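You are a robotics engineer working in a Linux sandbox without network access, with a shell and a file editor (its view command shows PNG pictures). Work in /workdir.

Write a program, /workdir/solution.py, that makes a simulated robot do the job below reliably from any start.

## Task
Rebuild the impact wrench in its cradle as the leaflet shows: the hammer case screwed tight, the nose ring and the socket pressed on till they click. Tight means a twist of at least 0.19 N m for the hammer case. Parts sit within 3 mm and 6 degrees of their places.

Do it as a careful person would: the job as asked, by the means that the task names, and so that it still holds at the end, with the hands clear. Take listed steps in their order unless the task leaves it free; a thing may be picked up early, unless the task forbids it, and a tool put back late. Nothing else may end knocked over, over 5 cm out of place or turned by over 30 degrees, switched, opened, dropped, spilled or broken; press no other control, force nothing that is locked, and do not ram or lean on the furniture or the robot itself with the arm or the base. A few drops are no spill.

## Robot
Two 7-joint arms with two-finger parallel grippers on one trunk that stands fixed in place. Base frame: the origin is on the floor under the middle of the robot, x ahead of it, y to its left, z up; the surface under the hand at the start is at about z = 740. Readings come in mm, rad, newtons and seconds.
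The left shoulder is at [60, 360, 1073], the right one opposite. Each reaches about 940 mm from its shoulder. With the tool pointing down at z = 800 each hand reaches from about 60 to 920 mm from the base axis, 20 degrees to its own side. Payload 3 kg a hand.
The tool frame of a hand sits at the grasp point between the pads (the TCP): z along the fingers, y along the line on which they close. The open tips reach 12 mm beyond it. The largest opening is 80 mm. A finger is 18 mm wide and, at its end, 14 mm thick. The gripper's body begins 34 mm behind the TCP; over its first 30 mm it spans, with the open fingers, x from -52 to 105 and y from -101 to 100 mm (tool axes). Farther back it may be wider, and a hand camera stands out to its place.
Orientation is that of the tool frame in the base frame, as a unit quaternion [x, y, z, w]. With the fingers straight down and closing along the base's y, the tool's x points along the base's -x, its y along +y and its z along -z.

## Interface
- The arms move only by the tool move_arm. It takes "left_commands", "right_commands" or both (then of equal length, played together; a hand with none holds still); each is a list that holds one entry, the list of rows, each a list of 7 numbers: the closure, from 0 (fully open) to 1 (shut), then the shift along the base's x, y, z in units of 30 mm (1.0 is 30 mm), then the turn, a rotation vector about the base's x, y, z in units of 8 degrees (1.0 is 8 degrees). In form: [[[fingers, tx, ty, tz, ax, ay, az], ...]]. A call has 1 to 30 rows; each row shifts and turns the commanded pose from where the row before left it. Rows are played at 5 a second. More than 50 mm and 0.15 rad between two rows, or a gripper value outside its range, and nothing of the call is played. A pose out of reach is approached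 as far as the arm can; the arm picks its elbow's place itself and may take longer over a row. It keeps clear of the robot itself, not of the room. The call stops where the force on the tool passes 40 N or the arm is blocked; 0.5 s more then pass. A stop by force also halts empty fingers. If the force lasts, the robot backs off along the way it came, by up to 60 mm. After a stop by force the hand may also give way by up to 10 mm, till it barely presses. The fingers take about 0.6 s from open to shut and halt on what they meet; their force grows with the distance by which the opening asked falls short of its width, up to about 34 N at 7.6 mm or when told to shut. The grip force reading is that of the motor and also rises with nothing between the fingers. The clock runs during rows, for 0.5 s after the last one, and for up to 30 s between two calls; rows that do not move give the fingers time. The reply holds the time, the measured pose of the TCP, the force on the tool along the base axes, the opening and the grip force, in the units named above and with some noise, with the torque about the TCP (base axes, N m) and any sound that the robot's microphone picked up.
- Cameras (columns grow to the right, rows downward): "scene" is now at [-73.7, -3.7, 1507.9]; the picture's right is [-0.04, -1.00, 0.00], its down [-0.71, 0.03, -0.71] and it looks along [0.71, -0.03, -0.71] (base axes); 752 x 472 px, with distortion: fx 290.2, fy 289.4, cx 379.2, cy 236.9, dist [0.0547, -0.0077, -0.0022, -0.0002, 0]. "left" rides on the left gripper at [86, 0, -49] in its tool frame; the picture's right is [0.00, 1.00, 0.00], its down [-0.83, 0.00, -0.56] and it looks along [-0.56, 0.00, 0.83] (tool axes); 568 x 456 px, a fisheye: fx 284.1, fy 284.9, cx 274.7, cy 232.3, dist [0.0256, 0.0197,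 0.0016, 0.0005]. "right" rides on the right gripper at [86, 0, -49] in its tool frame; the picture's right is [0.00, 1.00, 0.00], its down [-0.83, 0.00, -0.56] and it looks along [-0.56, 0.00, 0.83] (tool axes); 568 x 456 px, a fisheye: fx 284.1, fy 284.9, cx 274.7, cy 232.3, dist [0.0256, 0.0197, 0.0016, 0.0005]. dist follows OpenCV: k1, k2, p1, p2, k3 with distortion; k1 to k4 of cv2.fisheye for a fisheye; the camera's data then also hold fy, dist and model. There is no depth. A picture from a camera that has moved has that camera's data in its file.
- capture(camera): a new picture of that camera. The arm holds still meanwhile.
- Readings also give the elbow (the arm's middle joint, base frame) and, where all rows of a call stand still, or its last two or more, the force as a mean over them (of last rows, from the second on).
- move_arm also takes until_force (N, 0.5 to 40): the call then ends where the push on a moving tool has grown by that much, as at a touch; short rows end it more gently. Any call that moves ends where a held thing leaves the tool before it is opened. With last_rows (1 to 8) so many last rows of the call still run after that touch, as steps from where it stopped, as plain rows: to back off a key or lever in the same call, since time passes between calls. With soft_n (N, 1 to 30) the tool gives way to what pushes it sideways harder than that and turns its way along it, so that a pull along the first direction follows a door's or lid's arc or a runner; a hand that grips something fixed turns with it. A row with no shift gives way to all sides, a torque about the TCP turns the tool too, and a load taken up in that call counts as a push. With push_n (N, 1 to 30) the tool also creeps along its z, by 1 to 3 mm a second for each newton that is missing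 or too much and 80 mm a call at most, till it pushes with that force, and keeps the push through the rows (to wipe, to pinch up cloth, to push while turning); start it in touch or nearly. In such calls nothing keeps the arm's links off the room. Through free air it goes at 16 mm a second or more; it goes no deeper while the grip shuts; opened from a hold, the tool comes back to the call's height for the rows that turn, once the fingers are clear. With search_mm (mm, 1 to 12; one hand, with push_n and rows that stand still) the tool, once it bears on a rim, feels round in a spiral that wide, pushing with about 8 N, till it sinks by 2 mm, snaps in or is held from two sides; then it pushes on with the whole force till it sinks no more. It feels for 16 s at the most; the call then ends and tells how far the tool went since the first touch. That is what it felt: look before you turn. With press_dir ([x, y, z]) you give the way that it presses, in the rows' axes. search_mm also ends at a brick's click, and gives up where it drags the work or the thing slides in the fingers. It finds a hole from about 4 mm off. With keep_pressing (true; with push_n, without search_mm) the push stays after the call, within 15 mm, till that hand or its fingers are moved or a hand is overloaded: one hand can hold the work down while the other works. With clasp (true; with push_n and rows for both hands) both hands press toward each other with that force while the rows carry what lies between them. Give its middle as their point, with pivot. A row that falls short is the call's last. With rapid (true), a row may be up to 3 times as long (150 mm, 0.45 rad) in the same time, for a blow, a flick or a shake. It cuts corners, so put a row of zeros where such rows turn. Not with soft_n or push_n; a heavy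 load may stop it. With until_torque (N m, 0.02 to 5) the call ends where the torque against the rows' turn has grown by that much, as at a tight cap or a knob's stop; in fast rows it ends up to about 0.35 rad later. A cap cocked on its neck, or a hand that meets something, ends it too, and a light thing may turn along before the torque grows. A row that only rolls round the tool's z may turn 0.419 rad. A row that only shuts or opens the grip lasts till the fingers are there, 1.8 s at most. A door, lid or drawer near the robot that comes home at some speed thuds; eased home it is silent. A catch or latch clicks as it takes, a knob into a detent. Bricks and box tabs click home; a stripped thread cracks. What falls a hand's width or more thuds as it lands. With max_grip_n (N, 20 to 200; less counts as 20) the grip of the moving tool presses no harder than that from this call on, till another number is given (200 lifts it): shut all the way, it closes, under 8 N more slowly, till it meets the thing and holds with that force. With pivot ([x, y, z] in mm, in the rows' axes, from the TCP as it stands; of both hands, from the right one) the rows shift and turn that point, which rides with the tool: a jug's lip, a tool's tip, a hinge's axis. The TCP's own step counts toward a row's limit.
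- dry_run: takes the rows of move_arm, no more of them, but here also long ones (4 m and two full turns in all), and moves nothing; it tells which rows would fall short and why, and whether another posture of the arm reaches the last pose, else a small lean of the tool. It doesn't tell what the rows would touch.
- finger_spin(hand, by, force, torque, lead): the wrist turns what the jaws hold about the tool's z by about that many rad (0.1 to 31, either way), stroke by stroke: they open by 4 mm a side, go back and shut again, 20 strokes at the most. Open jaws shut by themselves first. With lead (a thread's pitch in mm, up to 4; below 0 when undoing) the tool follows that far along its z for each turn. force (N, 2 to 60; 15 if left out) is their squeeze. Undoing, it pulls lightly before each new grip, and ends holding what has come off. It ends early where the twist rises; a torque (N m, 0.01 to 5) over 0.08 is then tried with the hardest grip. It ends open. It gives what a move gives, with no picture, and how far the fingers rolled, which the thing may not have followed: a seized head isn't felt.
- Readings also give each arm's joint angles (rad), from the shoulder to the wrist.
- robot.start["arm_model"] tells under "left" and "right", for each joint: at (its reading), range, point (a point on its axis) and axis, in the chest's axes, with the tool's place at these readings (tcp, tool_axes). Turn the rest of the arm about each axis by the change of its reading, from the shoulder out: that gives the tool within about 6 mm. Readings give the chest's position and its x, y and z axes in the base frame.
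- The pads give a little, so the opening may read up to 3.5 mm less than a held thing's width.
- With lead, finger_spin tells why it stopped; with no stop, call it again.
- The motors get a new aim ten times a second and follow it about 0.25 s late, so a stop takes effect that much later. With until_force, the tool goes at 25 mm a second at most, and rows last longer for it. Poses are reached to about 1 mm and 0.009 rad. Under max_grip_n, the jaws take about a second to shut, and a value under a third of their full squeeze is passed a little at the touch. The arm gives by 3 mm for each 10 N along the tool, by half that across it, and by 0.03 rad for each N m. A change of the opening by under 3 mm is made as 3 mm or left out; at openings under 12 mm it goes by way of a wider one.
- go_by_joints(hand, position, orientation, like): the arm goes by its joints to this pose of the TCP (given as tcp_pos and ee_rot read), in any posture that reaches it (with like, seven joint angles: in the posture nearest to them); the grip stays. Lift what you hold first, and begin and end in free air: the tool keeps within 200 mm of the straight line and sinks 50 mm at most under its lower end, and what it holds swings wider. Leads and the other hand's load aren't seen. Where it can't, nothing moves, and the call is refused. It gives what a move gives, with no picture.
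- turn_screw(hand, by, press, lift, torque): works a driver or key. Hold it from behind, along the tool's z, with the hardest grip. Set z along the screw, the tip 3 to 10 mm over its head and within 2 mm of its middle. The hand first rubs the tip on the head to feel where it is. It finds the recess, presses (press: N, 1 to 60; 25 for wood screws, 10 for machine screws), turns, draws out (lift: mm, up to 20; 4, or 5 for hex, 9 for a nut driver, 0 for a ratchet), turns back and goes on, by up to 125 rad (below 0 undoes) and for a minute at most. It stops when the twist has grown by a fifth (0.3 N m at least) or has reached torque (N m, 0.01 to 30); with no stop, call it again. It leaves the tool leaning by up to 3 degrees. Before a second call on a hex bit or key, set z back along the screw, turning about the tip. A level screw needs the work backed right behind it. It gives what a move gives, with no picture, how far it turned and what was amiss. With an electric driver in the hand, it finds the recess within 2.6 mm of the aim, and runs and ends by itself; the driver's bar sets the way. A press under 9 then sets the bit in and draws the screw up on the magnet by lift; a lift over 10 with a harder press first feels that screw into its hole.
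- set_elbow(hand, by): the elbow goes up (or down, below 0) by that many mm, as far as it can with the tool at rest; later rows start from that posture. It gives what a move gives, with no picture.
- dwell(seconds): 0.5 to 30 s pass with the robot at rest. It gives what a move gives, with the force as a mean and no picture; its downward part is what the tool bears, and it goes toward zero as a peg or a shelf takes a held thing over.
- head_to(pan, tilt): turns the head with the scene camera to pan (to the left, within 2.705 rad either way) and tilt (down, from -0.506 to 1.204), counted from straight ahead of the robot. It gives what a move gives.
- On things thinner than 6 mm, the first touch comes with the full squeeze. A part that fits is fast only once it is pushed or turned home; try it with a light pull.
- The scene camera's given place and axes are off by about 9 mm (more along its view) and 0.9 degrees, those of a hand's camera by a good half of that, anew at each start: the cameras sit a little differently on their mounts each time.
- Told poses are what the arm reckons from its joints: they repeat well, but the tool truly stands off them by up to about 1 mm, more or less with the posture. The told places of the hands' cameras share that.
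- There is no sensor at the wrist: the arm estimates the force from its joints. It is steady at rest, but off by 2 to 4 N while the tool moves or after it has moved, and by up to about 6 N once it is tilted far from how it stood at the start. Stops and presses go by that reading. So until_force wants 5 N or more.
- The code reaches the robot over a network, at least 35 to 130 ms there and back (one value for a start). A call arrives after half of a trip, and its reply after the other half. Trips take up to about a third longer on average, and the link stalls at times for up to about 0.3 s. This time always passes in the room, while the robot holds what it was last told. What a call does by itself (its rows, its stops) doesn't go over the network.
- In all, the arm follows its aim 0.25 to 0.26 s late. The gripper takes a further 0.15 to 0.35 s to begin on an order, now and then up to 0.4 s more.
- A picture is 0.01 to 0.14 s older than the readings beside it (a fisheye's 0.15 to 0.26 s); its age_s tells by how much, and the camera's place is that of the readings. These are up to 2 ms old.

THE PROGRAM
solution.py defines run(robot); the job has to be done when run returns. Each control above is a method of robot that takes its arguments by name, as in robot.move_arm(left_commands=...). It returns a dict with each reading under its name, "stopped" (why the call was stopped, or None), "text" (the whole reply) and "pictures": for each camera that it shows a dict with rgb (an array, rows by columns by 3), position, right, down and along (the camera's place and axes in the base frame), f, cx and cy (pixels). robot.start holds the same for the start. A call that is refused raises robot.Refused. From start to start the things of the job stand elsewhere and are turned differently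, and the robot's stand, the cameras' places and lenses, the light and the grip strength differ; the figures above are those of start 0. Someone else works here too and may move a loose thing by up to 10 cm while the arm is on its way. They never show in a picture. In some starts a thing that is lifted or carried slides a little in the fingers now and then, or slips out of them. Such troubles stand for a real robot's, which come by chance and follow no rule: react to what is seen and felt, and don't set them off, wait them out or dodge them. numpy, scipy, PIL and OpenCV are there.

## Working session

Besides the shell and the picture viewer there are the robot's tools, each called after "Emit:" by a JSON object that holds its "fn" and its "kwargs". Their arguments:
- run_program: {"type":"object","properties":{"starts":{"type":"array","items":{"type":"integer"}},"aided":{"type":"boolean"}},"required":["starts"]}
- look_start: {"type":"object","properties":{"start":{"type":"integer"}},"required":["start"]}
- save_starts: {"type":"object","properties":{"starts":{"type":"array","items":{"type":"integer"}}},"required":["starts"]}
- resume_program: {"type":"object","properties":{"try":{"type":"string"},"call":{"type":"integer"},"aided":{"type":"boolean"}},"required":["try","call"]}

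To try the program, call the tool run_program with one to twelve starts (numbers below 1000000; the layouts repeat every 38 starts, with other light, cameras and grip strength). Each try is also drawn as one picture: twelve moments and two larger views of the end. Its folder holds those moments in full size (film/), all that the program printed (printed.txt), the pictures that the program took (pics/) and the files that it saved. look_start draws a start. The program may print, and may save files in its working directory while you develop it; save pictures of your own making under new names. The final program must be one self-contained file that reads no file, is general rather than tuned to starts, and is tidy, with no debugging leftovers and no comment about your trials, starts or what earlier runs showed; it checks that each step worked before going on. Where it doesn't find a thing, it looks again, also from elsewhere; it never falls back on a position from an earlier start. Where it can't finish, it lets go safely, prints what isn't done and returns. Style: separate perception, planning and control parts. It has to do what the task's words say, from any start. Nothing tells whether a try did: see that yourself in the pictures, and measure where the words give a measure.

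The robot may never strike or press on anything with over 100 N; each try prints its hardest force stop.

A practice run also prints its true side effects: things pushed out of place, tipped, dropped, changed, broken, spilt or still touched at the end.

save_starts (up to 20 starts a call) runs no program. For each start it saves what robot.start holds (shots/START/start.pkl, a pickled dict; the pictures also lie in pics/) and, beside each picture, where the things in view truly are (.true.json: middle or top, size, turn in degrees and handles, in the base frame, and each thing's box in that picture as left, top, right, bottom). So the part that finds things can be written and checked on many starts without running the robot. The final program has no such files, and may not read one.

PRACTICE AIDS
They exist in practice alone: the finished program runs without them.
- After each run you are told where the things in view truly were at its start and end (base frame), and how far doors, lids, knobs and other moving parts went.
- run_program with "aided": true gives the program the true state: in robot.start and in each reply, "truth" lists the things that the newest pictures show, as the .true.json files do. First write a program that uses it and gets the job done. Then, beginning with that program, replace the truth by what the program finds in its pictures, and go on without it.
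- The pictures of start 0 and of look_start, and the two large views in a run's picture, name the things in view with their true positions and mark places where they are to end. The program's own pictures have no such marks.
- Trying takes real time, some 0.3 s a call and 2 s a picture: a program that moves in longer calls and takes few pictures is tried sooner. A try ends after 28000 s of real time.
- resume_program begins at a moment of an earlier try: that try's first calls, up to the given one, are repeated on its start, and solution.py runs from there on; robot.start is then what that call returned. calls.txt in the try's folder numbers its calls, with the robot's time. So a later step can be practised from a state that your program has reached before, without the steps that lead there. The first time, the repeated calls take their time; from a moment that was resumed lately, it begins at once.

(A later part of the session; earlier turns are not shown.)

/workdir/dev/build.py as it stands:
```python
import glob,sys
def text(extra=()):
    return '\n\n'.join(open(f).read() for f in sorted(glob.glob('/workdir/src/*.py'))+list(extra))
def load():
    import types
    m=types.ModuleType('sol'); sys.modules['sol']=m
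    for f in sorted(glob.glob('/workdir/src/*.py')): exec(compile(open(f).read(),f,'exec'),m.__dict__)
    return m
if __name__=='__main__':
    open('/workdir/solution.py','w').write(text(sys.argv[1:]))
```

```bash
cd /workdir && ls && wc -l src/*.py && cat dev/cfg.sh && cat src/75_job.py
```

```text
dev
pics
runs
shots
solution.py
src
src_bak3
start0
    13 src/00_head.py
   218 src/10_geometry.py
   159 src/20_models.py
   158 src/30_view.py
   137 src/35_calib.py
   159 src/40_search.py
   184 src/45_scene.py
   132 src/48_close.py
   108 src/49_bench.py
   311 src/50_plan.py
   150 src/60_control.py
    86 src/70_survey.py
   395 src/75_job.py
  2210 total
#!/bin/bash
# cfg.sh [RUN CALL] [UNTIL]: set up resume (or a whole run) and build
cd /workdir
if [ -n "$2" ]; then d=$(ls -d runs/$1* | tail -1); printf '{"state":"/workdir/%s/s%04d.pkl","call":%d,"until":%d}' $d $2 $2 ${3:-99} > dev/cfg.json; else echo "{\"until\":${1:-99}}" > dev/cfg.json; fi
python3 dev/build.py dev/wrap.py $X; python3 -m pyflakes solution.py 2>/dev/null | grep -i undefined; cat dev/cfg.json; date
# ======================================================================
# The job
# ======================================================================

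HOVER = 50.0
CASE_PITCH, CASE_RISE, CASE_TORQUE = 1.5, 5.0, 0.3
PRESS_OPENINGS = {NOSE_RING: 37, SOCKET: 6}
NUDGES = [(0, 0, 0), (0, 0, 0), (0.9, 0, 0), (-0.9, 0, 0), (0, 0.9, 0), (0, -0.9, 0)]


class Job:
    """Takes the parts one after the other and builds them in."""

    def __init__(self, robot):
        readings = {key: value for key, value in robot.start.items() if key != "pictures"}
        self.arms = {side: Arm(robot, side, readings) for side in SIDES}
        self.robot, self.bench = robot, None
        self.worker, self.searches, self.work_in_doubt = self.arms["left"], 0, False

    @property
    def watcher(self):
        return self.other(self.worker)

    def other(self, arm):
        return next(other for other in self.arms.values() if other is not arm)

    # ---- getting about

    def relief(self, arm, more=()):
        return self.bench.relief(self.other(arm).hand + list(more))

    def go(self, arm, goal, more=()):
        """Takes the tool over everything to a pose, where it comes to rest."""
        load = arm.load.pose(arm.load.part.shape.coarse_skin) if arm.load else None
        openings = [round(arm.opening)] + [round(arm.asked_opening)] * (load is None)
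        if not arm.move(*route(arm.side, arm.aim, goal, self.relief(arm, more), openings, load), still=4):
            arm.check_load()
            self.bench.barred.append(goal)
            raise Mishap(f"the {arm.side} hand did not get to where it was sent")

    def park(self, arm, bearing=0.0, more=()):
        goal = station(arm.side, self.bench.housing, self.bench.relief(more), bearing)
        if np.linalg.norm(goal.p - arm.aim.p) > 5:
            arm.set_opening(80)
            self.go(arm, goal, more)

    def work_with(self, side, more=()):
        """Gives the work to one arm and takes the other out of its way."""
        self.worker = self.arms[side]
        self.park(self.watcher, more=more)
        return self.worker

    # ---- looking

    def close_views(self, thing):
        """Two pictures of a thing from close by."""
        arm, views = self.worker, []
        arm.set_opening(80)
        for tool in viewpoints(arm.side, thing, self.relief(arm, [thing.solid]), self.bench.screens(thing.middle)):
            self.go(arm, tool, [thing.solid])
            views.append(arm.look())
        return views

    def work_views(self, thing):
        """Close views of the work, lined up with it, where the thing may be on top."""
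        views = self.close_views(thing)
        for view in views:
            register(view, self.bench.work, [thing.solid])
        return views

    def twin_views(self, thing):
        """A view of the work from each hand, the worker's first, and how far that one was off."""
        views = [self.worker.look(), self.watcher.look()]
        eye = views[0].eye
        for view in views:
            register(view, self.bench.work, self.worker.hand + [thing.solid])
        return views, views[0].eye - eye

    def search(self, side, aside):
        """Looks over one half of the bench anew, from places that lie aside of the survey's."""
        unseen = [(self.bench.next_part.shape, self.bench.homes(self.bench.next_part)[0].shifted(30 * UP))]
        arm, views = self.work_with(side, unseen), []
        arm.set_opening(80)
        for stop in SURVEY + CLOSE_SURVEY:
            with suppress(Mishap):
                self.go(arm, self.relief(arm, unseen).raised(survey_pose(side, self.bench.housing.p + aside, stop)), unseen)
            views.append(arm.look())
        self.bench.review(side, views)

    def seek(self, part):
        """One more search for a part that is not known to lie anywhere, each time from elsewhere."""
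        self.searches += 1
        if self.searches > 2 * len(ASIDES):
            raise GiveUp(f"the {part.name} is not to be found")
        if self.searches == 2 and self.inspect_work(0.35):
            return
        arm = self.worker if self.searches == 1 else self.watcher
        self.search(arm.side, ASIDES[(self.searches - 1) // 2])

    def inspect_work(self, least_score):
        """Tells whether a lost part lies on the work; if not, makes sure that the tallest part still stands."""
        part = self.bench.next_part
        expected = Thing(part, self.bench.homes(part)[0])
        self.work_with(self.worker.side, [expected.solid])
        views = self.work_views(Thing(part, expected.pose.shifted(10 * UP)))
        if part in self.bench.missing:
            seen = find_on_work(views, part, expected.pose, self.bench.screens(expected.middle))
            if seen.score > least_score:
                self.bench.add(seen, expected.pose, part not in (CASE, NOSE_RING, SOCKET))
                return True
        self.bench.verify_stack(views)
        return False

    def locate(self, thing):
        """The loose thing as close views show it, or None if it is not there."""
        self.work_with(self.bench.side_of(thing.middle))
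        views = self.close_views(thing)
        self.bench.loose.remove(thing)
        seen = recognise(views, thing, -7, 7, self.bench.screens(thing.middle))
        if seen.score < (0.38 if self.searches < 2 else 0.3):
            return None
        return drive_end_first(views, seen) if thing.part is SOCKET else seen

    # ---- taking and putting down

    def reach_for(self, grasp):
        """Brings the open fingers round a thing, after a last look at it. Returns the thing as seen."""
        arm, thing = self.worker, grasp.thing
        arm.set_opening(grasp.opening)
        self.go(arm, grasp.tool.shifted(-HOVER * grasp.tool.axis), [thing.solid])
        seen = refit([arm.look()], thing, self.bench.screens(thing.middle), (2, 2, 0.03), (0.1, 0.1, 0.1))
        if seen.score < 0.25 or np.linalg.norm(seen.middle - thing.middle) > 2.5:
            raise Mishap(f"the {thing.part.name} has moved")
        tool = grasp.tool.shifted(seen.middle - thing.middle)
        arm.move(*[tool.shifted(-way * tool.axis) for way in (7, 4, 2, 1, 0)], pace=5, still=2, until_force=8)
        if np.linalg.norm(arm.pose.p - tool.p) > 2.5:
            arm.back_off(HOVER)
            raise Mishap(f"the fingers met something on their way to the {thing.part.name}")
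        return seen

    def pick(self, grasp):
        """Takes a thing; if that fails, it counts as loose again and the grasp is not tried twice."""
        arm, part = self.worker, grasp.thing.part
        try:
            seen = self.reach_for(grasp)
            held = arm.pose.inv() @ seen.pose
            pinch = held.inv().p[2] * UP
            arm.grip(Thing(part, held.shifted((0, -held(pinch)[1], 0))))
        except Mishap:
            self.bench.loose.append(grasp.thing)
            self.bench.barred.append(grasp.tool)
            raise
        self.searches = 0

    def put_down(self, choices):
        """Sets the load on the bench, in the first of the listed places that the hand can reach."""
        arm, load = self.worker, self.worker.load
        for homes in choices:
            for setting in settings(arm.side, load.part, load.pose, homes, self.relief(arm), 8)[:1]:
                tool = setting.home @ load.pose.inv()
                self.go(arm, tool.shifted(20 * UP))
                arm.move(tool.shifted((setting.fall - 1.5) * UP), pace=1.5, still=2, until_force=5)
                self.bench.loose.append(Thing(load.part, setting.home, 0.4))
                return arm.let_go(HOVER)
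        raise GiveUp(f"there is no place to put the {load.part.name} down")

    def shift_aside(self, thing):
        """Moves a thing that cannot be built in as it lies to a better place, or at least off its obstacle."""
        arm, relief = self.worker, self.relief(self.worker)
        places = self.bench.waiting_places(arm.side, thing, self.bench.relief([thing.solid]))
        plan = relocation(arm.side, thing, places, self.bench.homes(thing.part), relief)
        if plan:
            self.pick(plan.grasp)
            return self.put_down([[plan.setting.home]])
        self.bench.loose.append(thing)
        shove = best_shove(arm.side, thing, relief)
        if shove is None:
            raise Mishap(f"the {thing.part.name} cannot be taken as it lies")
        grasp, shift = shove
        self.bench.barred.append(grasp.tool)
        self.reach_for(grasp)
        arm.move(arm.aim.shifted(shift), pace=2, still=3, until_force=10)
        thing.pose = thing.pose.shifted(0.85 * (arm.pose.p - grasp.tool.p) * (1, 1, 0))
        arm.move(arm.aim.shifted(-2 * unit(shift)), still=2)
        arm.back_off(HOVER)

    # ---- setting in

    def measure_load(self):
        """Finds how the load sits in the fingers, against the housing. Tells whether it has slid."""
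        arm = self.worker
        arm.check_load()
        part, held = arm.load.part, arm.load.pose
        views, arm.drift = self.twin_views(Thing(part, arm.pose @ held))
        seen = fit_held(views, part, held, self.bench.work + arm.hand)
        if seen.score < 0.2:
            raise Mishap(f"the {part.name} is not seen in the fingers")
        arm.load = Thing(part, views[0].tool.inv() @ seen.pose)
        return np.linalg.norm(arm.load.pose(part.shape.skin) - held(part.shape.skin), axis=1).max() > 3.5

    def line_up(self, setting):
        """Brings the load over its place until it is seen to sit still. Returns the setting that then fits."""
        arm, part = self.worker, self.worker.load.part

        def best_of(homes):
            return next(iter(settings(arm.side, part, arm.load.pose, homes, self.relief(arm), part.fall + 1.5)), None)

        for _ in range(4):
            if setting is None:
                setting = best_of(self.bench.homes(part))
                if setting is None:
                    break
                self.go(arm, setting.home.shifted((self.bench.entry(part, setting.home) + 16) * UP) @ arm.load.pose.inv())
            setting = None if self.measure_load() else best_of([setting.home])
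            if setting:
                return setting
        raise Mishap(f"the {part.name} cannot be set in as it is held")

    def set_in(self):
        """Lowers the load until it is in its place and lets it go. Returns its home."""
        arm, part, setting = self.worker, self.worker.load.part, None
        for nudge in NUDGES:
            setting = self.line_up(setting)
            tool = (setting.home @ arm.load.pose.inv()).shifted(-arm.drift)
            above = tool.shifted((max(self.bench.entry(part, setting.home), setting.fall) + 4) * UP + nudge)
            arm.settle(above)
            arm.sink(arm.aim.p[2] - tool.p[2] - setting.fall + 1.5, 6)
            arm.check_load()
            if arm.pose.p[2] - tool.p[2] < max(part.fall, setting.fall) + 1:
                arm.let_go(HOVER)
                return setting.home
            arm.move(above.shifted(2 * UP), pace=4, still=4)
        raise Mishap(f"the {part.name} does not go into its place")

    def look_at_part(self, part, home):
        """A part that was let go at its home, as the hands see it; from closer by if in doubt."""
        views, _ = self.twin_views(Thing(part, home))
        seen = fit_seated(views, part, home, self.bench.work + self.worker.hand)
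        if seen.score < 0.36 or not is_home(seen, home):
            seen = find_on_work(self.work_views(Thing(part, home)), part, home, self.bench.screens(home.p))
        if seen.score < 0.3:
            raise Mishap(f"the {part.name} is not seen in its place")
        return seen

    # ---- fastening

    def turn_case(self, home, angle):
        """Turns the case from above. Tells whether it has stopped at the full twist and stays so."""
        arm, opening, start = self.worker, CASE.waist[0] + 10, home.shifted(CASE_RISE * UP)
        tool = from_above(arm.side, start(CASE.holds[0] * UP), self.relief(arm), opening)
        arm.set_opening(opening)
        self.go(arm, tool.shifted(35 * UP), [(CASE.shape, start)])
        arm.move(tool, pace=5, still=2, until_force=8)
        tight = False
        for _ in range(5 if angle > 0 else 1):
            tight = tight or arm.spin(angle, CASE_TORQUE, CASE_PITCH)
        arm.open_to(opening)
        arm.back_off(HOVER)
        return tight

    def screw_on(self, home):
        """Screws the case tight; if it jams askew, turns it back and starts anew."""
        for _ in range(3):
            tight, seen = self.turn_case(home, 20), self.look_at_part(CASE, home)
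            if is_home(seen, home) == tight:
                return seen, tight
            if tight:
                self.turn_case(home, -7)
        raise GiveUp("the hammer case does not screw on tight")

    def press_on(self, part, home):
        """Presses a part down with the fingertips. Tells whether it has clicked."""
        arm, opening, room = self.worker, PRESS_OPENINGS[part], part.fall + 6
        tool = from_above(arm.side, home((part.shape.height + FINGERTIP) * UP), self.relief(arm), opening)
        arm.set_opening(opening)
        for depth in (14, 22, 26):
            if not arm.heard_click:
                self.go(arm, tool.shifted(room * UP), [(part.shape, home.shifted(part.fall * UP))])
                arm.sink(room + depth, 33)
                arm.move(tool.shifted(HOVER * UP), pace=10, still=4)
        return arm.heard_click

    def find_square_drive(self):
        """Measures how the anvil's square drive stands, now that the case is on."""
        anvil, ring = self.bench.latest(ANVIL.name), self.bench.latest(NOSE_RING.name)
        self.work_with(self.worker.side)
        views = self.work_views(Thing(NOSE_RING, ring.pose.shifted(10 * UP)))
        seen = fit_square(views, anvil, [thing.solid for thing in self.bench.stack[-2:]])
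        if seen.score > 0.25:
            anvil.pose = seen.pose

    def find_square_hole(self):
        """Shows the held socket's underside to the other hand, to learn how its square hole is turned."""
        arm, watcher = self.worker, self.watcher
        holding, watching = showing(arm.side, arm.load.pose, self.bench.housing)
        aside = watching.shifted(60 * SIDES[watcher.side] * level(90))
        self.go(arm, holding)
        watcher.move(aside, watching, still=4)
        views = [arm.look(), watcher.look(), watcher.look()]
        watcher.move(aside)
        self.park(watcher)
        arm.check_load()
        seen = fit_held(views[:2], SOCKET, arm.load.pose, arm.hand[:1])
        angle, clear = square_turn(views[1:], seen)
        arm.load = Thing(SOCKET, views[0].tool.inv() @ seen.pose @ Pose(turn(UP, angle)))
        if clear < 0.15:
            raise Mishap("the socket's square hole is not seen")

    # ---- the whole

    def build_in(self, thing):
        """One attempt to bring a loose thing into its place."""
        part = thing.part
        if part is SOCKET:
            self.find_square_drive()
        thing = self.locate(thing)
        if thing is None:
            return
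        side, relief = self.worker.side, self.relief(self.worker)
        plan = best_plan(side, grasps(side, thing, relief), self.bench.homes(part), relief, part.fall)
        if plan is None:
            return self.shift_aside(thing)
        self.park(self.watcher, watching_bearing(self.watcher.side, plan), [thing.solid])
        self.pick(plan.grasp)
        if part is SOCKET:
            self.find_square_hole()
        home = self.set_in()
        if part is CASE:
            seen, fast = self.screw_on(home)
        else:
            fast = part not in PRESS_OPENINGS or self.press_on(part, home)
            seen = self.look_at_part(part, home)
        if not self.bench.add(seen, home, fast):
            raise Mishap(f"the {part.name} does not sit right")

    def free_hand(self):
        arm = self.worker
        if arm.load:
            thing = Thing(arm.load.part, arm.pose @ arm.load.pose)
            self.put_down(self.bench.waiting_places(arm.side, thing, self.relief(arm)))

    def advance(self):
        """Does the next thing that is due: tidying after a mishap, a search or an attempt."""
        self.free_hand()
        part = self.bench.next_part
        thing = next((thing for thing in self.bench.loose if thing.part is part), None)
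        if self.work_in_doubt:
            self.work_in_doubt = False
            self.inspect_work(0.42)
        elif thing:
            self.build_in(thing)
        else:
            self.seek(part)

    def finish(self):
        """Works until all parts are built in."""
        self.bench = survey(list(self.arms.values()), self.robot.start["pictures"])
        most, attempts = 0, 0
        while len(self.bench.stack) < len(STEPS):
            try:
                self.advance()
            except Mishap as mishap:
                print(f"Trying again: {mishap}.")
                self.work_in_doubt |= np.linalg.norm((self.worker.pose.p - self.bench.housing.p)[:2]) < 70
            attempts += 1
            if len(self.bench.stack) > most:
                most, attempts, self.searches = len(self.bench.stack), 0, 0
                self.bench.barred.clear()
            elif attempts > 24:
                raise GiveUp(f"the {self.bench.next_part.name} could not be built in")

    def clear_hands(self):
        """Puts down what is held and takes both hands away from the work."""
        if self.bench is None:
            return
        with suppress(Mishap, GiveUp):
            self.free_hand()
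        with suppress(Mishap):
            if self.worker.load:
                self.worker.sink(self.worker.pose.p[2] - TABLE, 5)
                self.worker.let_go(HOVER)
        for arm in (self.watcher, self.worker):
            with suppress(Mishap):
                self.park(arm)


def run(robot):
    job = Job(robot)
    try:
        job.finish()
        print("The wrench is rebuilt.")
    except GiveUp as reason:
        undone = STEPS[len(job.bench.stack):] if job.bench else STEPS
        print(f"Stopping: {reason}. Not built in: {', '.join(part.name for part in undone)}.")
    job.clear_hands()
```

```bash
cd /workdir && cat dev/wrap.py && cat dev/lg.sh && cat src/60_control.py
```

```text
# ---------------------------------------------------------------- development wrapper
import os,sys,json,pickle,time,traceback
np.set_printoptions(precision=2,suppress=True,linewidth=170)
CFG=json.load(open('/workdir/dev/cfg.json')) if os.path.exists('/workdir/dev/cfg.json') else {}
LOG=open('log.txt','w',buffering=1); T0=time.time()
def log(*a,**k): print(*a,file=LOG,**k)
BY={p.name:p for p in STEPS}
def pp(P): return f'{P.p} t{P.tilt:.1f}@{heading(P.axis):.0f} y{P.yaw:.1f}'
class Proxy:
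    def __init__(s,r): s._r=r; s.n=CFG.get('call',0); s.start=r.start; s.Refused=r.Refused; s.truth={}
    def __getattr__(s,name):
        f=getattr(s._r,name)
        def g(**k):
            rep=f(**k); s.n+=1
            for t in rep.get('truth') or []: s.truth[t['name'],len([1 for x in rep['truth'][:rep['truth'].index(t)] if x['name']==t['name']])]=t
            if name!='capture':
                h=k.get('hand') or ('left' if 'left_commands' in k else 'right'); rows=len(k.get(h+'_commands',[[]])[0])
                o={a:b for a,b in k.items() if not a.endswith('commands') and a!='hand'}
                extra={a:b for a,b in rep.items() if not a.startswith(('left','right','chest','head')) and a not in('clock','text','pictures','truth') and not a.startswith('stopped')}
                if name=='dry_run': log(f'   #{s.n} dry',rep['text'][:300])
                else: log(f"   #{s.n} {name[:6]} {h[0]}{rows} {o or ''} {np.array(rep[h+'_tcp_pos'])} F{np.array(rep[h+'_contact_force'])} w{rep[h+'_gripper_width']}",(rep['stopped'] or '').replace('the force on the tool changed by as much as was asked; the commanded pose now lies on the row\'s line, as far along as the tool got','touch'),extra or '')
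                if name not in('move_arm','dry_run') or k.get('until_force',0)>20: log('      ',rep['text'].split('head pan')[-1][:400].replace('\n',' | '))
            return rep
        return g
def tile(v,c,s,pts=None,n=280,gamma=.65):
    c=np.array(c,float); z=unit(c-v.eye); x=unit(np.cross(z,UP)); y=np.cross(z,x)
    a=np.linspace(-s,s,n); uv=v.project(c+a[None,:,None]*x+a[:,None,None]*y)
    im=(255*(sample(v.rgb,uv,cv2.INTER_CUBIC)[...,::-1]/255.)**gamma).astype(np.uint8).copy()
    for P,col in zip(pts or [],((0,255,0),(0,255,255))):
        d=P-v.eye; d=d*(np.linalg.norm(c-v.eye)/(d@z))[:,None]; q=(np.c_[d@x,d@y]/s+1)/2*(n-1)
        for p in q: cv2.circle(im,(int(p[0]*8),int(p[1]*8)),6,col,-1,cv2.LINE_AA,3)
    return im
TILES=[]; JOB=None
def pack(v): return dict(rgb=cv2.imencode('.png',v.rgb)[1],focal=v.focal,centre=v.centre,dist=v.dist,tool=(v.tool.R,v.tool.p),camera=(v.camera.R,v.camera.p),opening=v.opening,table_tone=v.table_tone)
def names(solids):
    key={id(p.shape):p.name for p in STEPS}; key.update({id(HOUSING):'HOUSING',id(HANDLE):'HANDLE',id(BASE_PLATE):'BASE_PLATE',id(PALM):'PALM',id(BOARDS['left']):'left',id(BOARDS['right']):'right',id(LEAFLET):'LEAFLET'})
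    return [(key.get(id(s)) or float(2*s.boxes[3,0,1]-14),p.R,p.p) for s,p in solids]
def record(tag,views,t,screens,**more):
    n=JOB.robot.n; log(f'  {tag} {t.part.name[:7]} {pp(t.pose)} s{t.score:.2f}')
    pickle.dump(dict(views=[pack(v) for v in views],part=t.part.name,pose=(t.pose.R,t.pose.p),screens=names(screens),score=t.score,**more),open(f'v{n:04d}_{tag}.pkl','wb'))
    for v in views:
        im=tile(v,t.middle,t.part.shape.radius*1.15+8,[visible_edges(v,t.part.shape,t.pose,3.,screens)[0]],n=220)
        cv2.putText(im,f'{n} {tag} {t.score:.2f}',(2,12),0,.45,(255,255,255),1); cv2.imwrite(f't{n:04d}_{tag}_{views.index(v)}.png',im)
def hook(name,after):
    f=globals()[name]
    def g(*a,**k):
        t=time.time(); r=f(*a,**k); g.time+=time.time()-t; after(r,*a,**k); return r
    g.time=0; globals()[name]=g
def caller(): return sys._getframe(3).f_code.co_name
hook('recognise',lambda r,v,t,a,b,sc:record('rec',v,r,sc,prior=(t.pose.R,t.pose.p)))
hook('refit',lambda r,v,t,sc,*a,**k:caller() in('recognise','fit_seated','review','<genexpr>','square_turn') or record(caller()[:7],v,r,sc,prior=(t.pose.R,t.pose.p)))
hook('fit_seated',lambda r,v,part,home,sc:(record('seated',v,r,sc,prior=(home.R,home.p)),log('     off',r.pose.p-home.p)))
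def _held(r,v,part,held,sc):
    record('held',v,r,sc,held=(held.R,held.p)); e=v[0].tool@held
    log('     slid',(r.middle-e(part.shape.middle))@v[0].tool.R,np.degrees(Rotation.from_matrix(r.pose.R@e.R.T).as_rotvec())@v[0].tool.R)
hook('fit_held',_held)
_reg=register
def register(v,*a):
    e=v.eye; s=_reg(v,*a); log(f'     reg {v.eye-e} s{s:.2f}'); return s
hook('best_shove',lambda r,*a:log('  shove',r and (r[0].tool.p,r[0].opening,r[1])))
hook('best_plan',lambda r,side,*a:log('  plan',r and f'cost {r.cost:.1f} grasp {r.grasp.tool.p} lean {lean_of(r.grasp.tool):.0f} yaw {wrist_turn(side,r.grasp.tool)[0]:.0f} home {pp(r.setting.home)} fall {r.setting.fall:.1f}'))
hook('find_parts',lambda r,*a,**k:[log('  found',t.part.name,t.middle.round(),f't{t.pose.tilt:.0f} s{t.score:.2f}') for t in r])
hook('square_turn',lambda r,v,p:(record('square',v[:1],p,[]),log('  square',np.array(r))))
hook('fit_square',lambda r,v,a,sc:record('drive',v,r,sc,prior=(a.pose.R,a.pose.p)))
hook('groove_strength',lambda r,*a:log(f'  groove {r:.3f}'))
hook('find_housing',lambda r,*a:log('  housing',pp(r.pose),r.score))
_M=Mishap.__init__
def _init(s,*a): Exception.__init__(s,*a); log('  MISHAP',*a)
Mishap.__init__=_init
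def save(job):
    b=job.bench; P=lambda p:(p.R,p.p); T=lambda L:[(t.part.name,t.pose.R,t.pose.p,t.score) for t in L]
    pickle.dump(dict(housing=P(b.housing),boards=[P(p) for _,p in b.grounds[:2]],leaflet=P(b.fixtures[2][1]),loose=T(b.loose),stack=T(b.stack),
        bare={k:(c.points[0,0],m) for k,(c,m) in b.bare.items()},
        arms={k:dict(mount=P(a.mount),aim=P(a.aim),offset=a.offset,bias=a.bias,asked_opening=a.asked_opening,table_tone=a.table_tone) for k,a in job.arms.items()},
        worker=job.worker.side,searches=job.searches,doubt=job.work_in_doubt,barred=[P(p) for p in b.barred],
        readings={k:v for k,v in job.arms['left'].readings.items() if k.startswith(('left','right'))}),open(f's{job.robot.n:04d}.pkl','wb'))
def restore(job,f):
    d=pickle.load(open(f,'rb')); T=lambda L:[Thing(BY[n],Pose(R,p),s) for n,R,p,s in L]
    b=job.bench=Bench(Pose(*d['housing']),[(BOARDS[h],Pose(*p)) for h,p in zip(SIDES,d['boards'])],Pose(*d['leaflet'])); b.loose=T(d['loose']); b.stack=T(d['stack'])
    for k,(c0,m) in d['bare'].items():
        c=Chart.__new__(Chart); c.points=c0+2.*np.dstack([*np.indices(m.shape),0*m]); c.count=m; b.bare[k]=c,m
    job.arms['left'].readings.update(d['readings'])
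    for k,a in job.arms.items():
        a.__dict__.update(d['arms'][k]); a.mount=Pose(*a.mount); a.aim=Pose(*a.aim)
        if 'closure' in d['arms'][k]: a.asked_opening=80*(1-a.closure)
    job.worker=job.arms[d.get('worker','left')]; job.searches=d.get('searches',0); job.work_in_doubt=d.get('doubt',False); b.barred+=[Pose(*p) for p in d.get('barred',[])]
    return b
class Halt(BaseException): pass
_adv=Job.advance
def advance(job):
    if not job.worker.load: save(job)
    log(f'STEP {len(job.bench.stack)} {job.bench.next_part.name} call {job.robot.n} t={time.time()-T0:.0f}s cpu={time.process_time():.0f}'+' DOUBT'*bool(job.work_in_doubt))
    if len(job.bench.stack)>=CFG.get('until',99): raise Halt
    return _adv(job)
Job.advance=advance
_mb=map_bench
def map_bench(arms,views,red):
    b=_mb(arms,views,red); pickle.dump({k:[pack(v) for v in V] for k,V in views.items()},open('views.pkl','wb')); return b
_rv=Bench.review
def review(b,side,views):
    pickle.dump({side:[pack(v) for v in views]},open(f'views{JOB.robot.n:04d}.pkl','wb')); log('  SEARCH',side,[p.name for p in b.missing]); return _rv(b,side,views)
Bench.review=review
_Job=Job.__init__
def _j(job,robot):
    global JOB; JOB=job; _Job(job,robot)
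Job.__init__=_j
if 'state' in CFG: survey=lambda *a:restore(JOB,CFG['state'])
_run=run; _print=print
def print(*a):
    log('PRINT',*a)
    if not a[0].startswith('Trying'): _print(a[0][:150])
def run(robot):
    p=Proxy(robot)
    try: _run(p)
    except Halt: pass
    except Exception: log(*traceback.format_exc().split('\n')[-7:],sep='\n'); print(traceback.format_exc()[-120:])
    log(f'END call {p.n} t={time.time()-T0:.0f}s cpu={time.process_time():.0f}')
    if JOB.bench: log('stack',*[f'\n {t.part.name} {t.middle} t{t.pose.tilt:.1f}' for t in JOB.bench.stack])
#!/bin/bash
# lg.sh RUN [all]: condensed log
d=$(ls -d /workdir/runs/$1* | tail -1)
if [ "$2" = all ]; then cut -c1-170 $d/log.txt; else grep -v "^     reg\|^  found\|^  housing\|^  pick\|^  held\|plan None" $d/log.txt | awk '!/^   #/ || /force.: [^8]|push|search|finger|stop|block|sound|click|thud/' | sed "s/move_a //;s/'until_force'/uf/;s/   */ /g" | cut -c1-150; fi
# ======================================================================
# Control
# ======================================================================

class Mishap(Exception):
    """Something did not go as planned, but the step may be tried anew."""


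class GiveUp(Exception):
    """The job cannot be finished."""


class Arm:
    """One arm with its gripper and camera. Poses are in the bench's frame, offset from the arm's own."""

    def __init__(self, robot, side, readings):
        self.robot, self.side, self.readings = robot, side, readings
        self.mount, self.table_tone = NOMINAL_MOUNT, np.zeros(3)
        self.offset, self.bias = np.zeros(3), np.zeros(3)
        self.asked_opening, self.load, self.drift, self.heard_click = 80.0, None, np.zeros(3), False
        self.aim = self.pose

    def read(self, name):
        return self.readings[f"{self.side}_{name}"]

    @property
    def pose(self):
        turned = Rotation.from_quat(self.read("ee_rot")).as_matrix()
        return Pose(turned, self.read("tcp_pos") + self.bias + self.offset)

    @property
    def opening(self):
        return float(self.read("gripper_width"))

    @property
    def hand(self):
        """The gripper as solids."""
        return [(fingers(round(self.opening)), self.pose), (PALM, self.pose)]

    def shift_frame(self, by, views):
        self.offset, self.aim = self.offset + by, self.aim.shifted(by)
        for view in views:
            view.shift(by)

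    def call(self, control, **arguments):
        try:
            return getattr(self.robot, control)(**arguments)
        except self.robot.Refused as refusal:
            raise Mishap(f"the robot refused a call ({refusal})") from refusal

    def rows(self, path, pace=45.0, still=0):
        """The rows that lead from the present aim through these poses, pace mm a row at most."""
        rows, start, closure = [], self.aim, 1 - self.asked_opening / 80
        for goal in path:
            shift, spin = goal.p - start.p, Rotation.from_matrix(goal.R @ start.R.T).as_rotvec()
            n = int(np.ceil(max(np.linalg.norm(shift) / pace, np.linalg.norm(spin) / min(0.14, pace / 100), 1e-6)))
            rows += [[closure, *(shift / 30 / n), *(spin / np.radians(8) / n)]] * n
            start = goal
        return [[float(x) for x in row] for row in rows + [[closure, 0, 0, 0, 0, 0, 0]] * still]

    def note(self, reply, aim=None):
        """Takes in a reply and tells whether the tool got to the aim, which is kept close to the reading."""
        self.readings.update({key: value for key, value in reply.items() if key != "pictures"})
        self.heard_click |= any(sound in str(reply.get("heard")) for sound in ("snap", "click"))
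        self.aim = pose = self.pose
        if aim is None or reply["stopped"]:
            return False
        short, askew = aim.p - pose.p, Rotation.from_matrix(aim.R @ pose.R.T).magnitude()
        self.aim = Pose(aim.R if askew < 0.007 else pose.R, pose.p + np.clip(short, -0.6, 0.6))
        return np.linalg.norm(short) < 6 and askew < 0.04

    def move(self, *path, pace=45.0, still=0, **options):
        """Goes through the poses. True if the tool arrived without a stop."""
        rows = self.rows(path, pace, still)
        for first in range(0, len(rows), 30):
            reply = self.call("move_arm", **{f"{self.side}_commands": [rows[first:first + 30]]}, **options)
            if reply["stopped"]:
                break
        return self.note(reply, path[-1] if path else self.aim)

    def settle(self, goal, pace=6.0):
        """Goes to a pose close by as exactly as the arm can."""
        for leeway in (0.65, 0.8, np.inf):
            arrived = self.move(goal, pace=pace, still=3)
            if not arrived or np.abs(goal.p - self.pose.p)[:2].max() < leeway:
                return arrived
            self.aim = Pose(self.aim.R, self.pose.p)

    def sink(self, depth, force):
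        """Goes slowly straight down, until the push has grown by the force."""
        self.move(self.aim.shifted(-depth * UP), pace=1.3, still=2, until_force=force)

    def back_off(self, way):
        self.move(self.aim.shifted(-way * self.aim.axis), pace=10, still=4)

    def set_opening(self, width):
        """Sets the opening that the next rows ask for."""
        self.asked_opening = float(np.clip(width, 0, 80))

    def open_to(self, width):
        self.set_opening(width)
        self.move(still=4)

    def grip(self, load):
        """Shuts the fingers on a thing, whose pose is given in the tool's frame."""
        self.load, self.heard_click = load, False
        self.open_to(load.part.waist[0] - load.part.squeeze)
        self.check_load()

    def check_load(self):
        if self.load and not -5 < self.opening - self.load.part.waist[0] < 2:
            name, self.load = self.load.part.name, None
            self.open_to(min(self.opening + 10, 80))
            raise Mishap(f"the fingers do not hold the {name}")

    def let_go(self, way):
        self.open_to(self.load.part.waist[0] + 6)
        self.load = None
        self.back_off(way)

    def spin(self, angle, torque, pitch):
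        """Screws what stands between the fingers. True if it bears the torque and hardly turns any more."""
        reply = self.call("finger_spin", hand=self.side, by=angle, force=15, torque=torque if angle > 0 else 2 * torque,
                          lead=float(np.copysign(pitch, angle)))
        self.note(reply)
        self.set_opening(self.opening)
        return "rose to the torque" in str(reply["stopped"]) and abs(reply["fingers rolled"]) < 1

    def look(self):
        """A picture; the camera's told place also refines the reading of the tool's."""
        view = View(self.call("capture", camera=self.side)["pictures"][self.side], self.opening, self.mount)
        view.table_tone = self.table_tone
        view.shift(self.offset)
        change = view.tool.p - self.pose.p
        if np.linalg.norm(self.bias + change) < 2.5:
            self.bias, self.aim = self.bias + 0.3 * change, self.aim.shifted(0.3 * change)
        return view


def move_together(arms, goals, still=0):
    """Moves the arms at once."""
    count = max(len(arm.rows([goal])) for arm, goal in zip(arms, goals)) + still
    rows = [arm.rows([goal], still=count - len(arm.rows([goal]))) for arm, goal in zip(arms, goals)]
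    for first in range(0, count, 30):
        reply = arms[0].call("move_arm", **{f"{arm.side}_commands": [own[first:first + 30]]
                                            for arm, own in zip(arms, rows)})
        if reply["stopped"]:
            break
    for arm, goal in zip(arms, goals):
        arm.note(reply, goal)
```

```bash
cd /workdir && dev/cfg.sh && cat src/49_bench.py src/48_close.py src/70_survey.py
```

```text
{"until":99}
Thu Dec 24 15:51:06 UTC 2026
class Bench:
    """What is known: the housing, the fixed things, the loose parts and those built in so far."""

    def __init__(self, housing, boards, leaflet):
        self.housing, self.grounds = housing, boards + [(BASE_PLATE, housing)]
        self.fixtures = [(HOUSING, housing), (HANDLE, housing), (LEAFLET, leaflet)]
        self.loose, self.stack, self.barred = [], [], []
        self.bare = {}

    @cached_property
    def ground(self):
        return Relief(self.grounds + self.fixtures)

    @property
    def work(self):
        """The housing and all that is in it."""
        return [(HOUSING, self.housing)] + [thing.solid for thing in self.stack]

    def relief(self, more=()):
        return Relief([thing.solid for thing in self.loose + self.stack] + list(more), self.ground, self.barred)

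    def screens(self, point):
        """The solids near a point that may hide something there."""
        near = [thing.solid for thing in self.loose + self.stack if np.linalg.norm((thing.middle - point)[:2]) < 130]
        return near + self.grounds + self.fixtures[:2]

    def side_of(self, point):
        return "left" if point[1] > self.housing.p[1] else "right"

    def area(self, side):
        """The box (x from, x to, y from, y to) in which an arm looks for parts."""
        x, y = self.housing.p[:2]
        return (x - 190, x + 330, *sorted([y - 20 * SIDES[side], y + 620 * SIDES[side]]))

    @property
    def next_part(self):
        return STEPS[len(self.stack)]

    @property
    def missing(self):
        """The parts that are neither built in nor known to lie somewhere."""
        return list((Counter(STEPS[len(self.stack):]) - Counter(thing.part for thing in self.loose)).elements())

    def add(self, thing, home, fast):
        """Counts a thing as built in if it is fast and at home, else as loose. Tells which."""
        done = fast and is_home(thing, home)
        (self.stack if done else self.loose).append(thing)
        return done

    def verify_stack(self, views):
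        """Takes the tallest part, and those after it, off the stack if it no longer stands there."""
        if views and self.stack and not self.latest(CASE.name):
            tallest = max(self.stack, key=lambda thing: thing.pose.p[2] + thing.part.shape.height)
            others = [(HOUSING, self.housing)] + [thing.solid for thing in self.stack if thing is not tallest]
            if refit(views, tallest, others, (0.5, 0.5, 0.5), (0.5, 0.5, 3)).score < 0.25:
                del self.stack[self.stack.index(tallest):]

    def explore(self, side, views, wanted, tumbled):
        """Adds those of the wanted parts that the views show to the loose ones, and notes the bare places."""
        def odd():
            return oddness(chart, self.grounds, self.fixtures + [thing.solid for thing in self.loose + self.stack])

        chart = Chart(views, self.area(side), TABLE + 13, self.work + self.fixtures[1:2])
        self.loose += find_parts(views, chart, odd(), wanted, tumbled, self.housing)
        self.bare[side] = chart, (cv2.GaussianBlur(odd(), (0, 0), 2.5) < 0.5) & (chart.count > 1)

    def review(self, side, views):
        """Forgets the loose things that are gone from their places and searches for all that is missing."""
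        for thing in list(self.loose):
            near = best_views(views, thing.middle, 0.5 * thing.part.shape.radius)
            if len(near) > 1 and self.side_of(thing.middle) == side:
                self.loose.remove(thing)
                seen = refit(near, thing, ())
                still_there = seen.score * tone_match(near, seen.part, seen.pose) > max(0.36, 0.6 * thing.score)
                if still_there and seen.part in self.missing:
                    self.loose.append(seen)
        self.explore(side, views, self.missing, True)

    def waiting_places(self, side, thing, relief):
        """Lists of poses in which a part could be put down, the better ones first."""
        shape = thing.part.shape
        for standing in [True] * (thing.part is not ROTOR) + [False] * thing.part.can_lie:
            radius = np.linalg.norm(shape.skin[:, :2], axis=1).max() if standing else shape.radius
            for spot in free_spots(side, *self.bare[side], relief, radius):
                yield rests(side, thing, spot, standing)

    def latest(self, name):
        return next((thing for thing in reversed(self.stack) if thing.part.name == name), None)

    def entry(self, part, home):
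        """How far above its home a part is just clear of the work."""
        return max(0.0, -self.relief().gap(home(part.shape.skin), 3))

    def homes(self, part):
        """The poses in which a part is in its place, one for each way that it may be turned."""
        mate = self.latest(part.mate)
        middle = mate.pose(mate.part.shape.height * UP) if mate else self.housing.p
        yaw = self.housing.yaw + (part.yaw or 0)
        if part is PLANET:
            taken = [thing.middle for thing in self.stack if thing.part is PLANET]
            pins = [mate.pose((*pin, mate.part.shape.height)) for pin in PINS]
            middle = max((pin for pin in pins if all(np.linalg.norm((pin - p)[:2]) > 8 for p in taken)),
                         key=lambda pin: pin @ level(yaw))
        elif part in (CAM_SHAFT, SOCKET):
            yaw = mate.pose.yaw
        place = (*middle[:2], self.housing.p[2] + part.seat)
        period = 90 if part is SOCKET else part.shape.period or 15
        return [Pose(turn(UP, yaw + more), place) for more in range(0, 360, period)]
# ======================================================================
# Perception: close looks
# ======================================================================

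class Group:
    """The edges of several solids that are seen from one place, as one shape."""

    def __init__(self, solids, eye, step):
        self.middle, rows = solids[0][1].p, []
        for shape, pose in solids:
            points, tangents = shape.outline(pose.local(eye), step)
            points, seen = pose(points), np.ones(len(points), bool)
            for other, place in solids:
                if place is not pose:
                    seen &= ~other.hides(place.local(points), place.local(eye), 0.3)
            rows.append(np.c_[points, tangents @ pose.R.T][seen])
        self.rows = np.vstack(rows)

    def outline(self, eye, step):
        return self.rows[:, :3], self.rows[:, 3:]


def register(view, solids, screens):
    """Shifts a view so that it shows the solids where they are known to be."""
    group = Group(solids, view.eye, 1.5)
    fit = fit_pose([view], group, Pose(), (2, 2, 0.15), (0.001,) * 3, swing(UP, group.middle - view.eye), screens,
                   reaches=(4, 3, 2, 1.5))
    view.shift(-fit.pose.p)
    return fit.score


def refit(views, thing, screens, shift=(3, 3, 3), twist=(8, 8, 8)):
    """The thing as new views show it near where it was."""
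    fit = fit_pose(views, thing.part.shape, thing.pose, shift, twist, screens=screens)
    return Thing(thing.part, fit.pose, fit.score)


def recognise(views, thing, least_rise, most_rise, screens):
    """The thing as close views show it, however it is turned; what stands nearly upright stands flat."""
    if not views:
        return Thing(thing.part, thing.pose, 0.0)
    lows = thing.pose(thing.part.shape.skin)[:, 2].min() + np.arange(least_rise, most_rise, 1.5)
    fit = match_part(views, thing.part, thing.middle, lows, True, screens)
    guesses = [refit(views, Thing(thing.part, pose), screens) for pose in [thing.pose] + [fit.pose] * bool(fit.score)]
    for guess in guesses:
        guess.score *= credit(views, guess.part, guess.pose)
    best = max(guesses, key=lambda guess: guess.score)
    vertical = UP * np.sign(best.pose.axis[2])
    if angle_between(best.pose.axis, vertical) < 1.5 + 30 / best.part.shape.radius:
        flat = Thing(best.part, best.pose.turned(swing(best.pose.axis, vertical), best.middle))
        return Thing(best.part, refit(views, flat, screens, twist=(0.01, 0.01, 8)).pose, best.score)
    return best


def fit_seated(views, part, home, screens):
    """A part as the views show it at its home, where shade may change its colour."""
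    seen = refit(views, Thing(part, home), screens, (0.5, 0.5, 0.5), (0.5, 0.5, 3))
    return Thing(part, seen.pose, seen.score * tone_match(views, part, seen.pose, screens) ** 0.4)


def find_on_work(views, part, home, screens):
    """A part as close views show it at its home or askew above it."""
    seated, askew = fit_seated(views, part, home, screens), recognise(views, Thing(part, home), 0, 30, screens)
    return askew if askew.score > seated.score + 0.08 else seated


def is_home(thing, home):
    """Whether a thing sits well within what is asked."""
    part, off = thing.part, thing.middle - home(thing.part.shape.middle)
    tilt = min(thing.pose.tilt, 180 - thing.pose.tilt) if part.two_way else thing.pose.tilt
    turned = part.yaw is not None and abs(wrap(thing.pose.yaw - home.yaw, part.shape.period)) > 5
    return bool(np.linalg.norm(off[:2]) < 2.2 and abs(off[2]) < 2.5 and tilt < 4.5 and not turned)


def fit_held(views, part, held, screens):
    """A part in the first view's fingers, which centre it between them but may let it slide and swing."""
    def attempt(start, give):
        fit = fit_pose(views, part.shape, start, give * np.array([0.2, 0.08, 0.15]), (0.3, 0.5 * give, 1.5), tool.R, screens)
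        gripped = pad_contact(part, fit.pose.inv() @ tool, 11) > 0
        return Thing(part, fit.pose, fit.score * gripped * tone_match(views, part, fit.pose, screens))

    def merit(thing):
        slide = thing.middle - firm.middle
        way = np.linalg.norm(thing.pose(part.shape.coarse_skin) - firm.pose(part.shape.coarse_skin), axis=1).max()
        return thing.score - min(0.02 * way, 0.08) - 0.04 * max(slide[2], 0)

    tool = views[0].tool
    firm = attempt(tool @ held, 1)
    swung = [tool @ held.turned(turn((0, 1, 0), angle), np.zeros(3)).shifted((0, 0, 8)) for angle in range(-48, 49, 6)]
    slides = np.array([(x, 0, z) for x, z in product(np.arange(-12, 12.1, 1.5), repeat=2)]) @ tool.R.T
    rough = rough_poses(views, part.shape, np.array([pose.R for pose in swung]),
                        np.array([pose(part.shape.middle) for pose in swung]), slides)
    near = [firm.pose.shifted(tool.R @ (x, 0, z)) for x, z in ((0, 0), (2, 0), (-2, 0), (0, 2), (0, -2))]
    return max([firm] + [attempt(start, 4) for start in near + [fit.pose for fit in rough]], key=merit)


def fit_square(views, anvil, screens):
    """The anvil, turned and shifted as its square drive shows."""
    starts = [Thing(ANVIL, anvil.pose @ Pose(turn(UP, yaw))) for yaw in range(-40, 41, 10)]
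    return max((refit(views, start, screens, (0.7, 0.7, 0.3), (0.1, 0.1, 6)) for start in starts), key=lambda seen: seen.score)


def brightness(view, points):
    """The brightness, on a log scale, at a 2-D array of points."""
    return tones(sample(view.smooth, view.project(points), cv2.INTER_CUBIC))[..., 0]


def groove_strength(views, pose):
    """How strongly the socket's side is ringed where the groove near its drive end would be."""
    outward = np.array([level(angle) for angle in range(0, 360, 3)])
    points, ridges = pose(13.4 * outward[:, None] + np.arange(4.5, 15.6, 0.5)[:, None] * UP), [0.0]
    for view in views:
        shade = cv2.blur(brightness(view, points), (1, 5))
        ridge = (shade - cv2.blur(shade, (9, 1)))[:, 7:-7]
        facing = np.sum(outward @ pose.R.T * unit(view.eye - points[:, 11]), 1) > 0.35
        ridges += list(np.minimum(ridge.std(1), 0.15)[facing & view.shows(points[:, 11])])
    return np.mean(ridges)


def drive_end_first(views, socket):
    """The socket with its axis starting from the drive end."""
    return max(socket, socket.upturned, key=lambda way: groove_strength(views, way.pose))


def square_turn(views, socket):
    """The turn (degrees) of the dark square hole in the socket's underside, and how clear it is (0 to 1)."""
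    pose, angles = refit(views, socket, (), (1, 1, 1), (0.1, 0.1, 0.1)).pose, np.radians(np.arange(0, 360, 3))
    circle = np.c_[np.cos(angles), np.sin(angles), 0 * angles]
    points = pose(np.arange(6.5, 8.6, 0.25)[:, None, None] * circle)
    shade = np.mean([sample(view.smooth, view.project(points)).mean((0, 2)) for view in views], 0)
    wave = np.mean(shade * np.exp(4j * angles))
    return np.degrees(np.angle(wave)) / 4, 2 * abs(wave) ** 2 / (shade.var() + 1e-6)
# ======================================================================
# The first look round
# ======================================================================

# Camera places for the survey of the left half: yaw, lean, x and y from the bore, and the opening.
SURVEY = [(0, 0, -175, 135, 10), (0, 0, -175, 400, 80), (-90, 0, -105, 500, 45), (-90, 0, -25, 330, 80),
          (-90, 0, 95, 480, 10), (-70, 10, 125, 300, 45), (0, 15, 35, 400, 80), (0, 20, 75, 135, 80),
          (50, 0, 25, 150, 45), (70, 0, -115, 150, 80)]
CLOSE_SURVEY = [(0, 0, -150, 60, 80), (-60, 0, -20, 170, 80)]
ASIDES = [(0, 0, 0), (-30, 25, 0), (20, -20, -15)]


def survey_pose(side, bore, stop):
    yaw, lean, x, y, _ = stop
    return camera_at((bore[0] + x, bore[1] + y * SIDES[side], TABLE + 230), yaw * SIDES[side], lean)


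def find_wrench(arms, pictures):
    """Roughly the middle of the red wrench, from the first pictures or else from other places."""
    red = red_middle([View(pictures[arm.side], 80, NOMINAL_MOUNT) for arm in arms])
    for x, y in ((480, 170), (640, 200), (480, 380)):
        if red is None:
            move_together(arms, [camera_at((x, y * SIDES[arm.side], TABLE + 330)) for arm in arms], still=5)
            red = red_middle([arm.look() for arm in arms])
    if red is None:
        raise GiveUp("the wrench is not to be found")
    return red


def take_survey(arms, bore):
    """For each side, the pictures from the survey's places."""
    views = {arm.side: [] for arm in arms}
    for stop in SURVEY:
        for arm in arms:
            arm.set_opening(stop[-1])
        move_together(arms, [survey_pose(arm.side, bore, stop) for arm in arms], still=5)
        for arm in arms:
            views[arm.side].append(arm.look())
    return views


def adjust_arm(arm, views, red):
    """Learns the arm's camera and the table from its views. Returns the housing as this arm sees it."""
    x, y = int(red[0]), sorted(int(red[1]) + SIDES[arm.side] * dy for dy in (-50, 550))
    found = calibrate(views, (x - 250, x + 230, *y), TABLE)
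    if found is None:
        raise Mishap(f"the {arm.side} camera could not be calibrated")
    arm.mount, table = found
    arm.shift_frame((TABLE - table) * UP, views)
    arm.table_tone = Chart(views, (x - 240, x + 160, *y), TABLE).table_tone()
    for view in views:
        view.table_tone = arm.table_tone
    housing = find_housing(views, red)
    if housing.score < 0.25:
        raise Mishap(f"the {arm.side} camera does not show the housing")
    return housing.pose


def map_bench(arms, views, red):
    """Finds the housing, the boards, the leaflet and the parts, in one frame for both arms."""
    seen = [adjust_arm(arm, views[arm.side], red) for arm in arms]
    housing = Pose(turn(UP, np.mean([pose.yaw for pose in seen])), np.mean([pose.p for pose in seen], 0))
    if np.linalg.norm(seen[0].p - seen[1].p) > 6:
        raise Mishap("the two hands see the housing in different places")
    (x, y, _), charts, boards = housing.p, [], []
    for arm, pose in zip(arms, seen):
        arm.shift_frame((housing.p - pose.p) * (1, 1, 0), views[arm.side])
        span = sorted(y + SIDES[arm.side] * np.array([20, 560]))
        charts.append(Chart(views[arm.side], (x - 180, x + 335, *span), TABLE + 6))
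        boards.append((BOARDS[arm.side], find_board(views[arm.side], charts[-1], BOARDS[arm.side]).pose))
    bench = Bench(housing, boards, find_leaflet(charts, housing))
    first_hammer_part = STEPS.index(SEAT)
    bench.explore("left", views["left"], STEPS[:first_hammer_part], False)
    bench.explore("right", views["right"], STEPS[first_hammer_part:], False)
    return bench


def survey(arms, pictures):
    """The bench, looked over again from a little aside if the pictures do not tell enough."""
    red = find_wrench(arms, pictures)
    for aside in ASIDES:
        try:
            return map_bench(arms, take_survey(arms, red - RED_FROM_BORE * level(0) + aside), red)
        except Mishap as mishap:
            print(f"Looking again: {mishap}.")
    raise GiveUp("the bench could not be made out")
```

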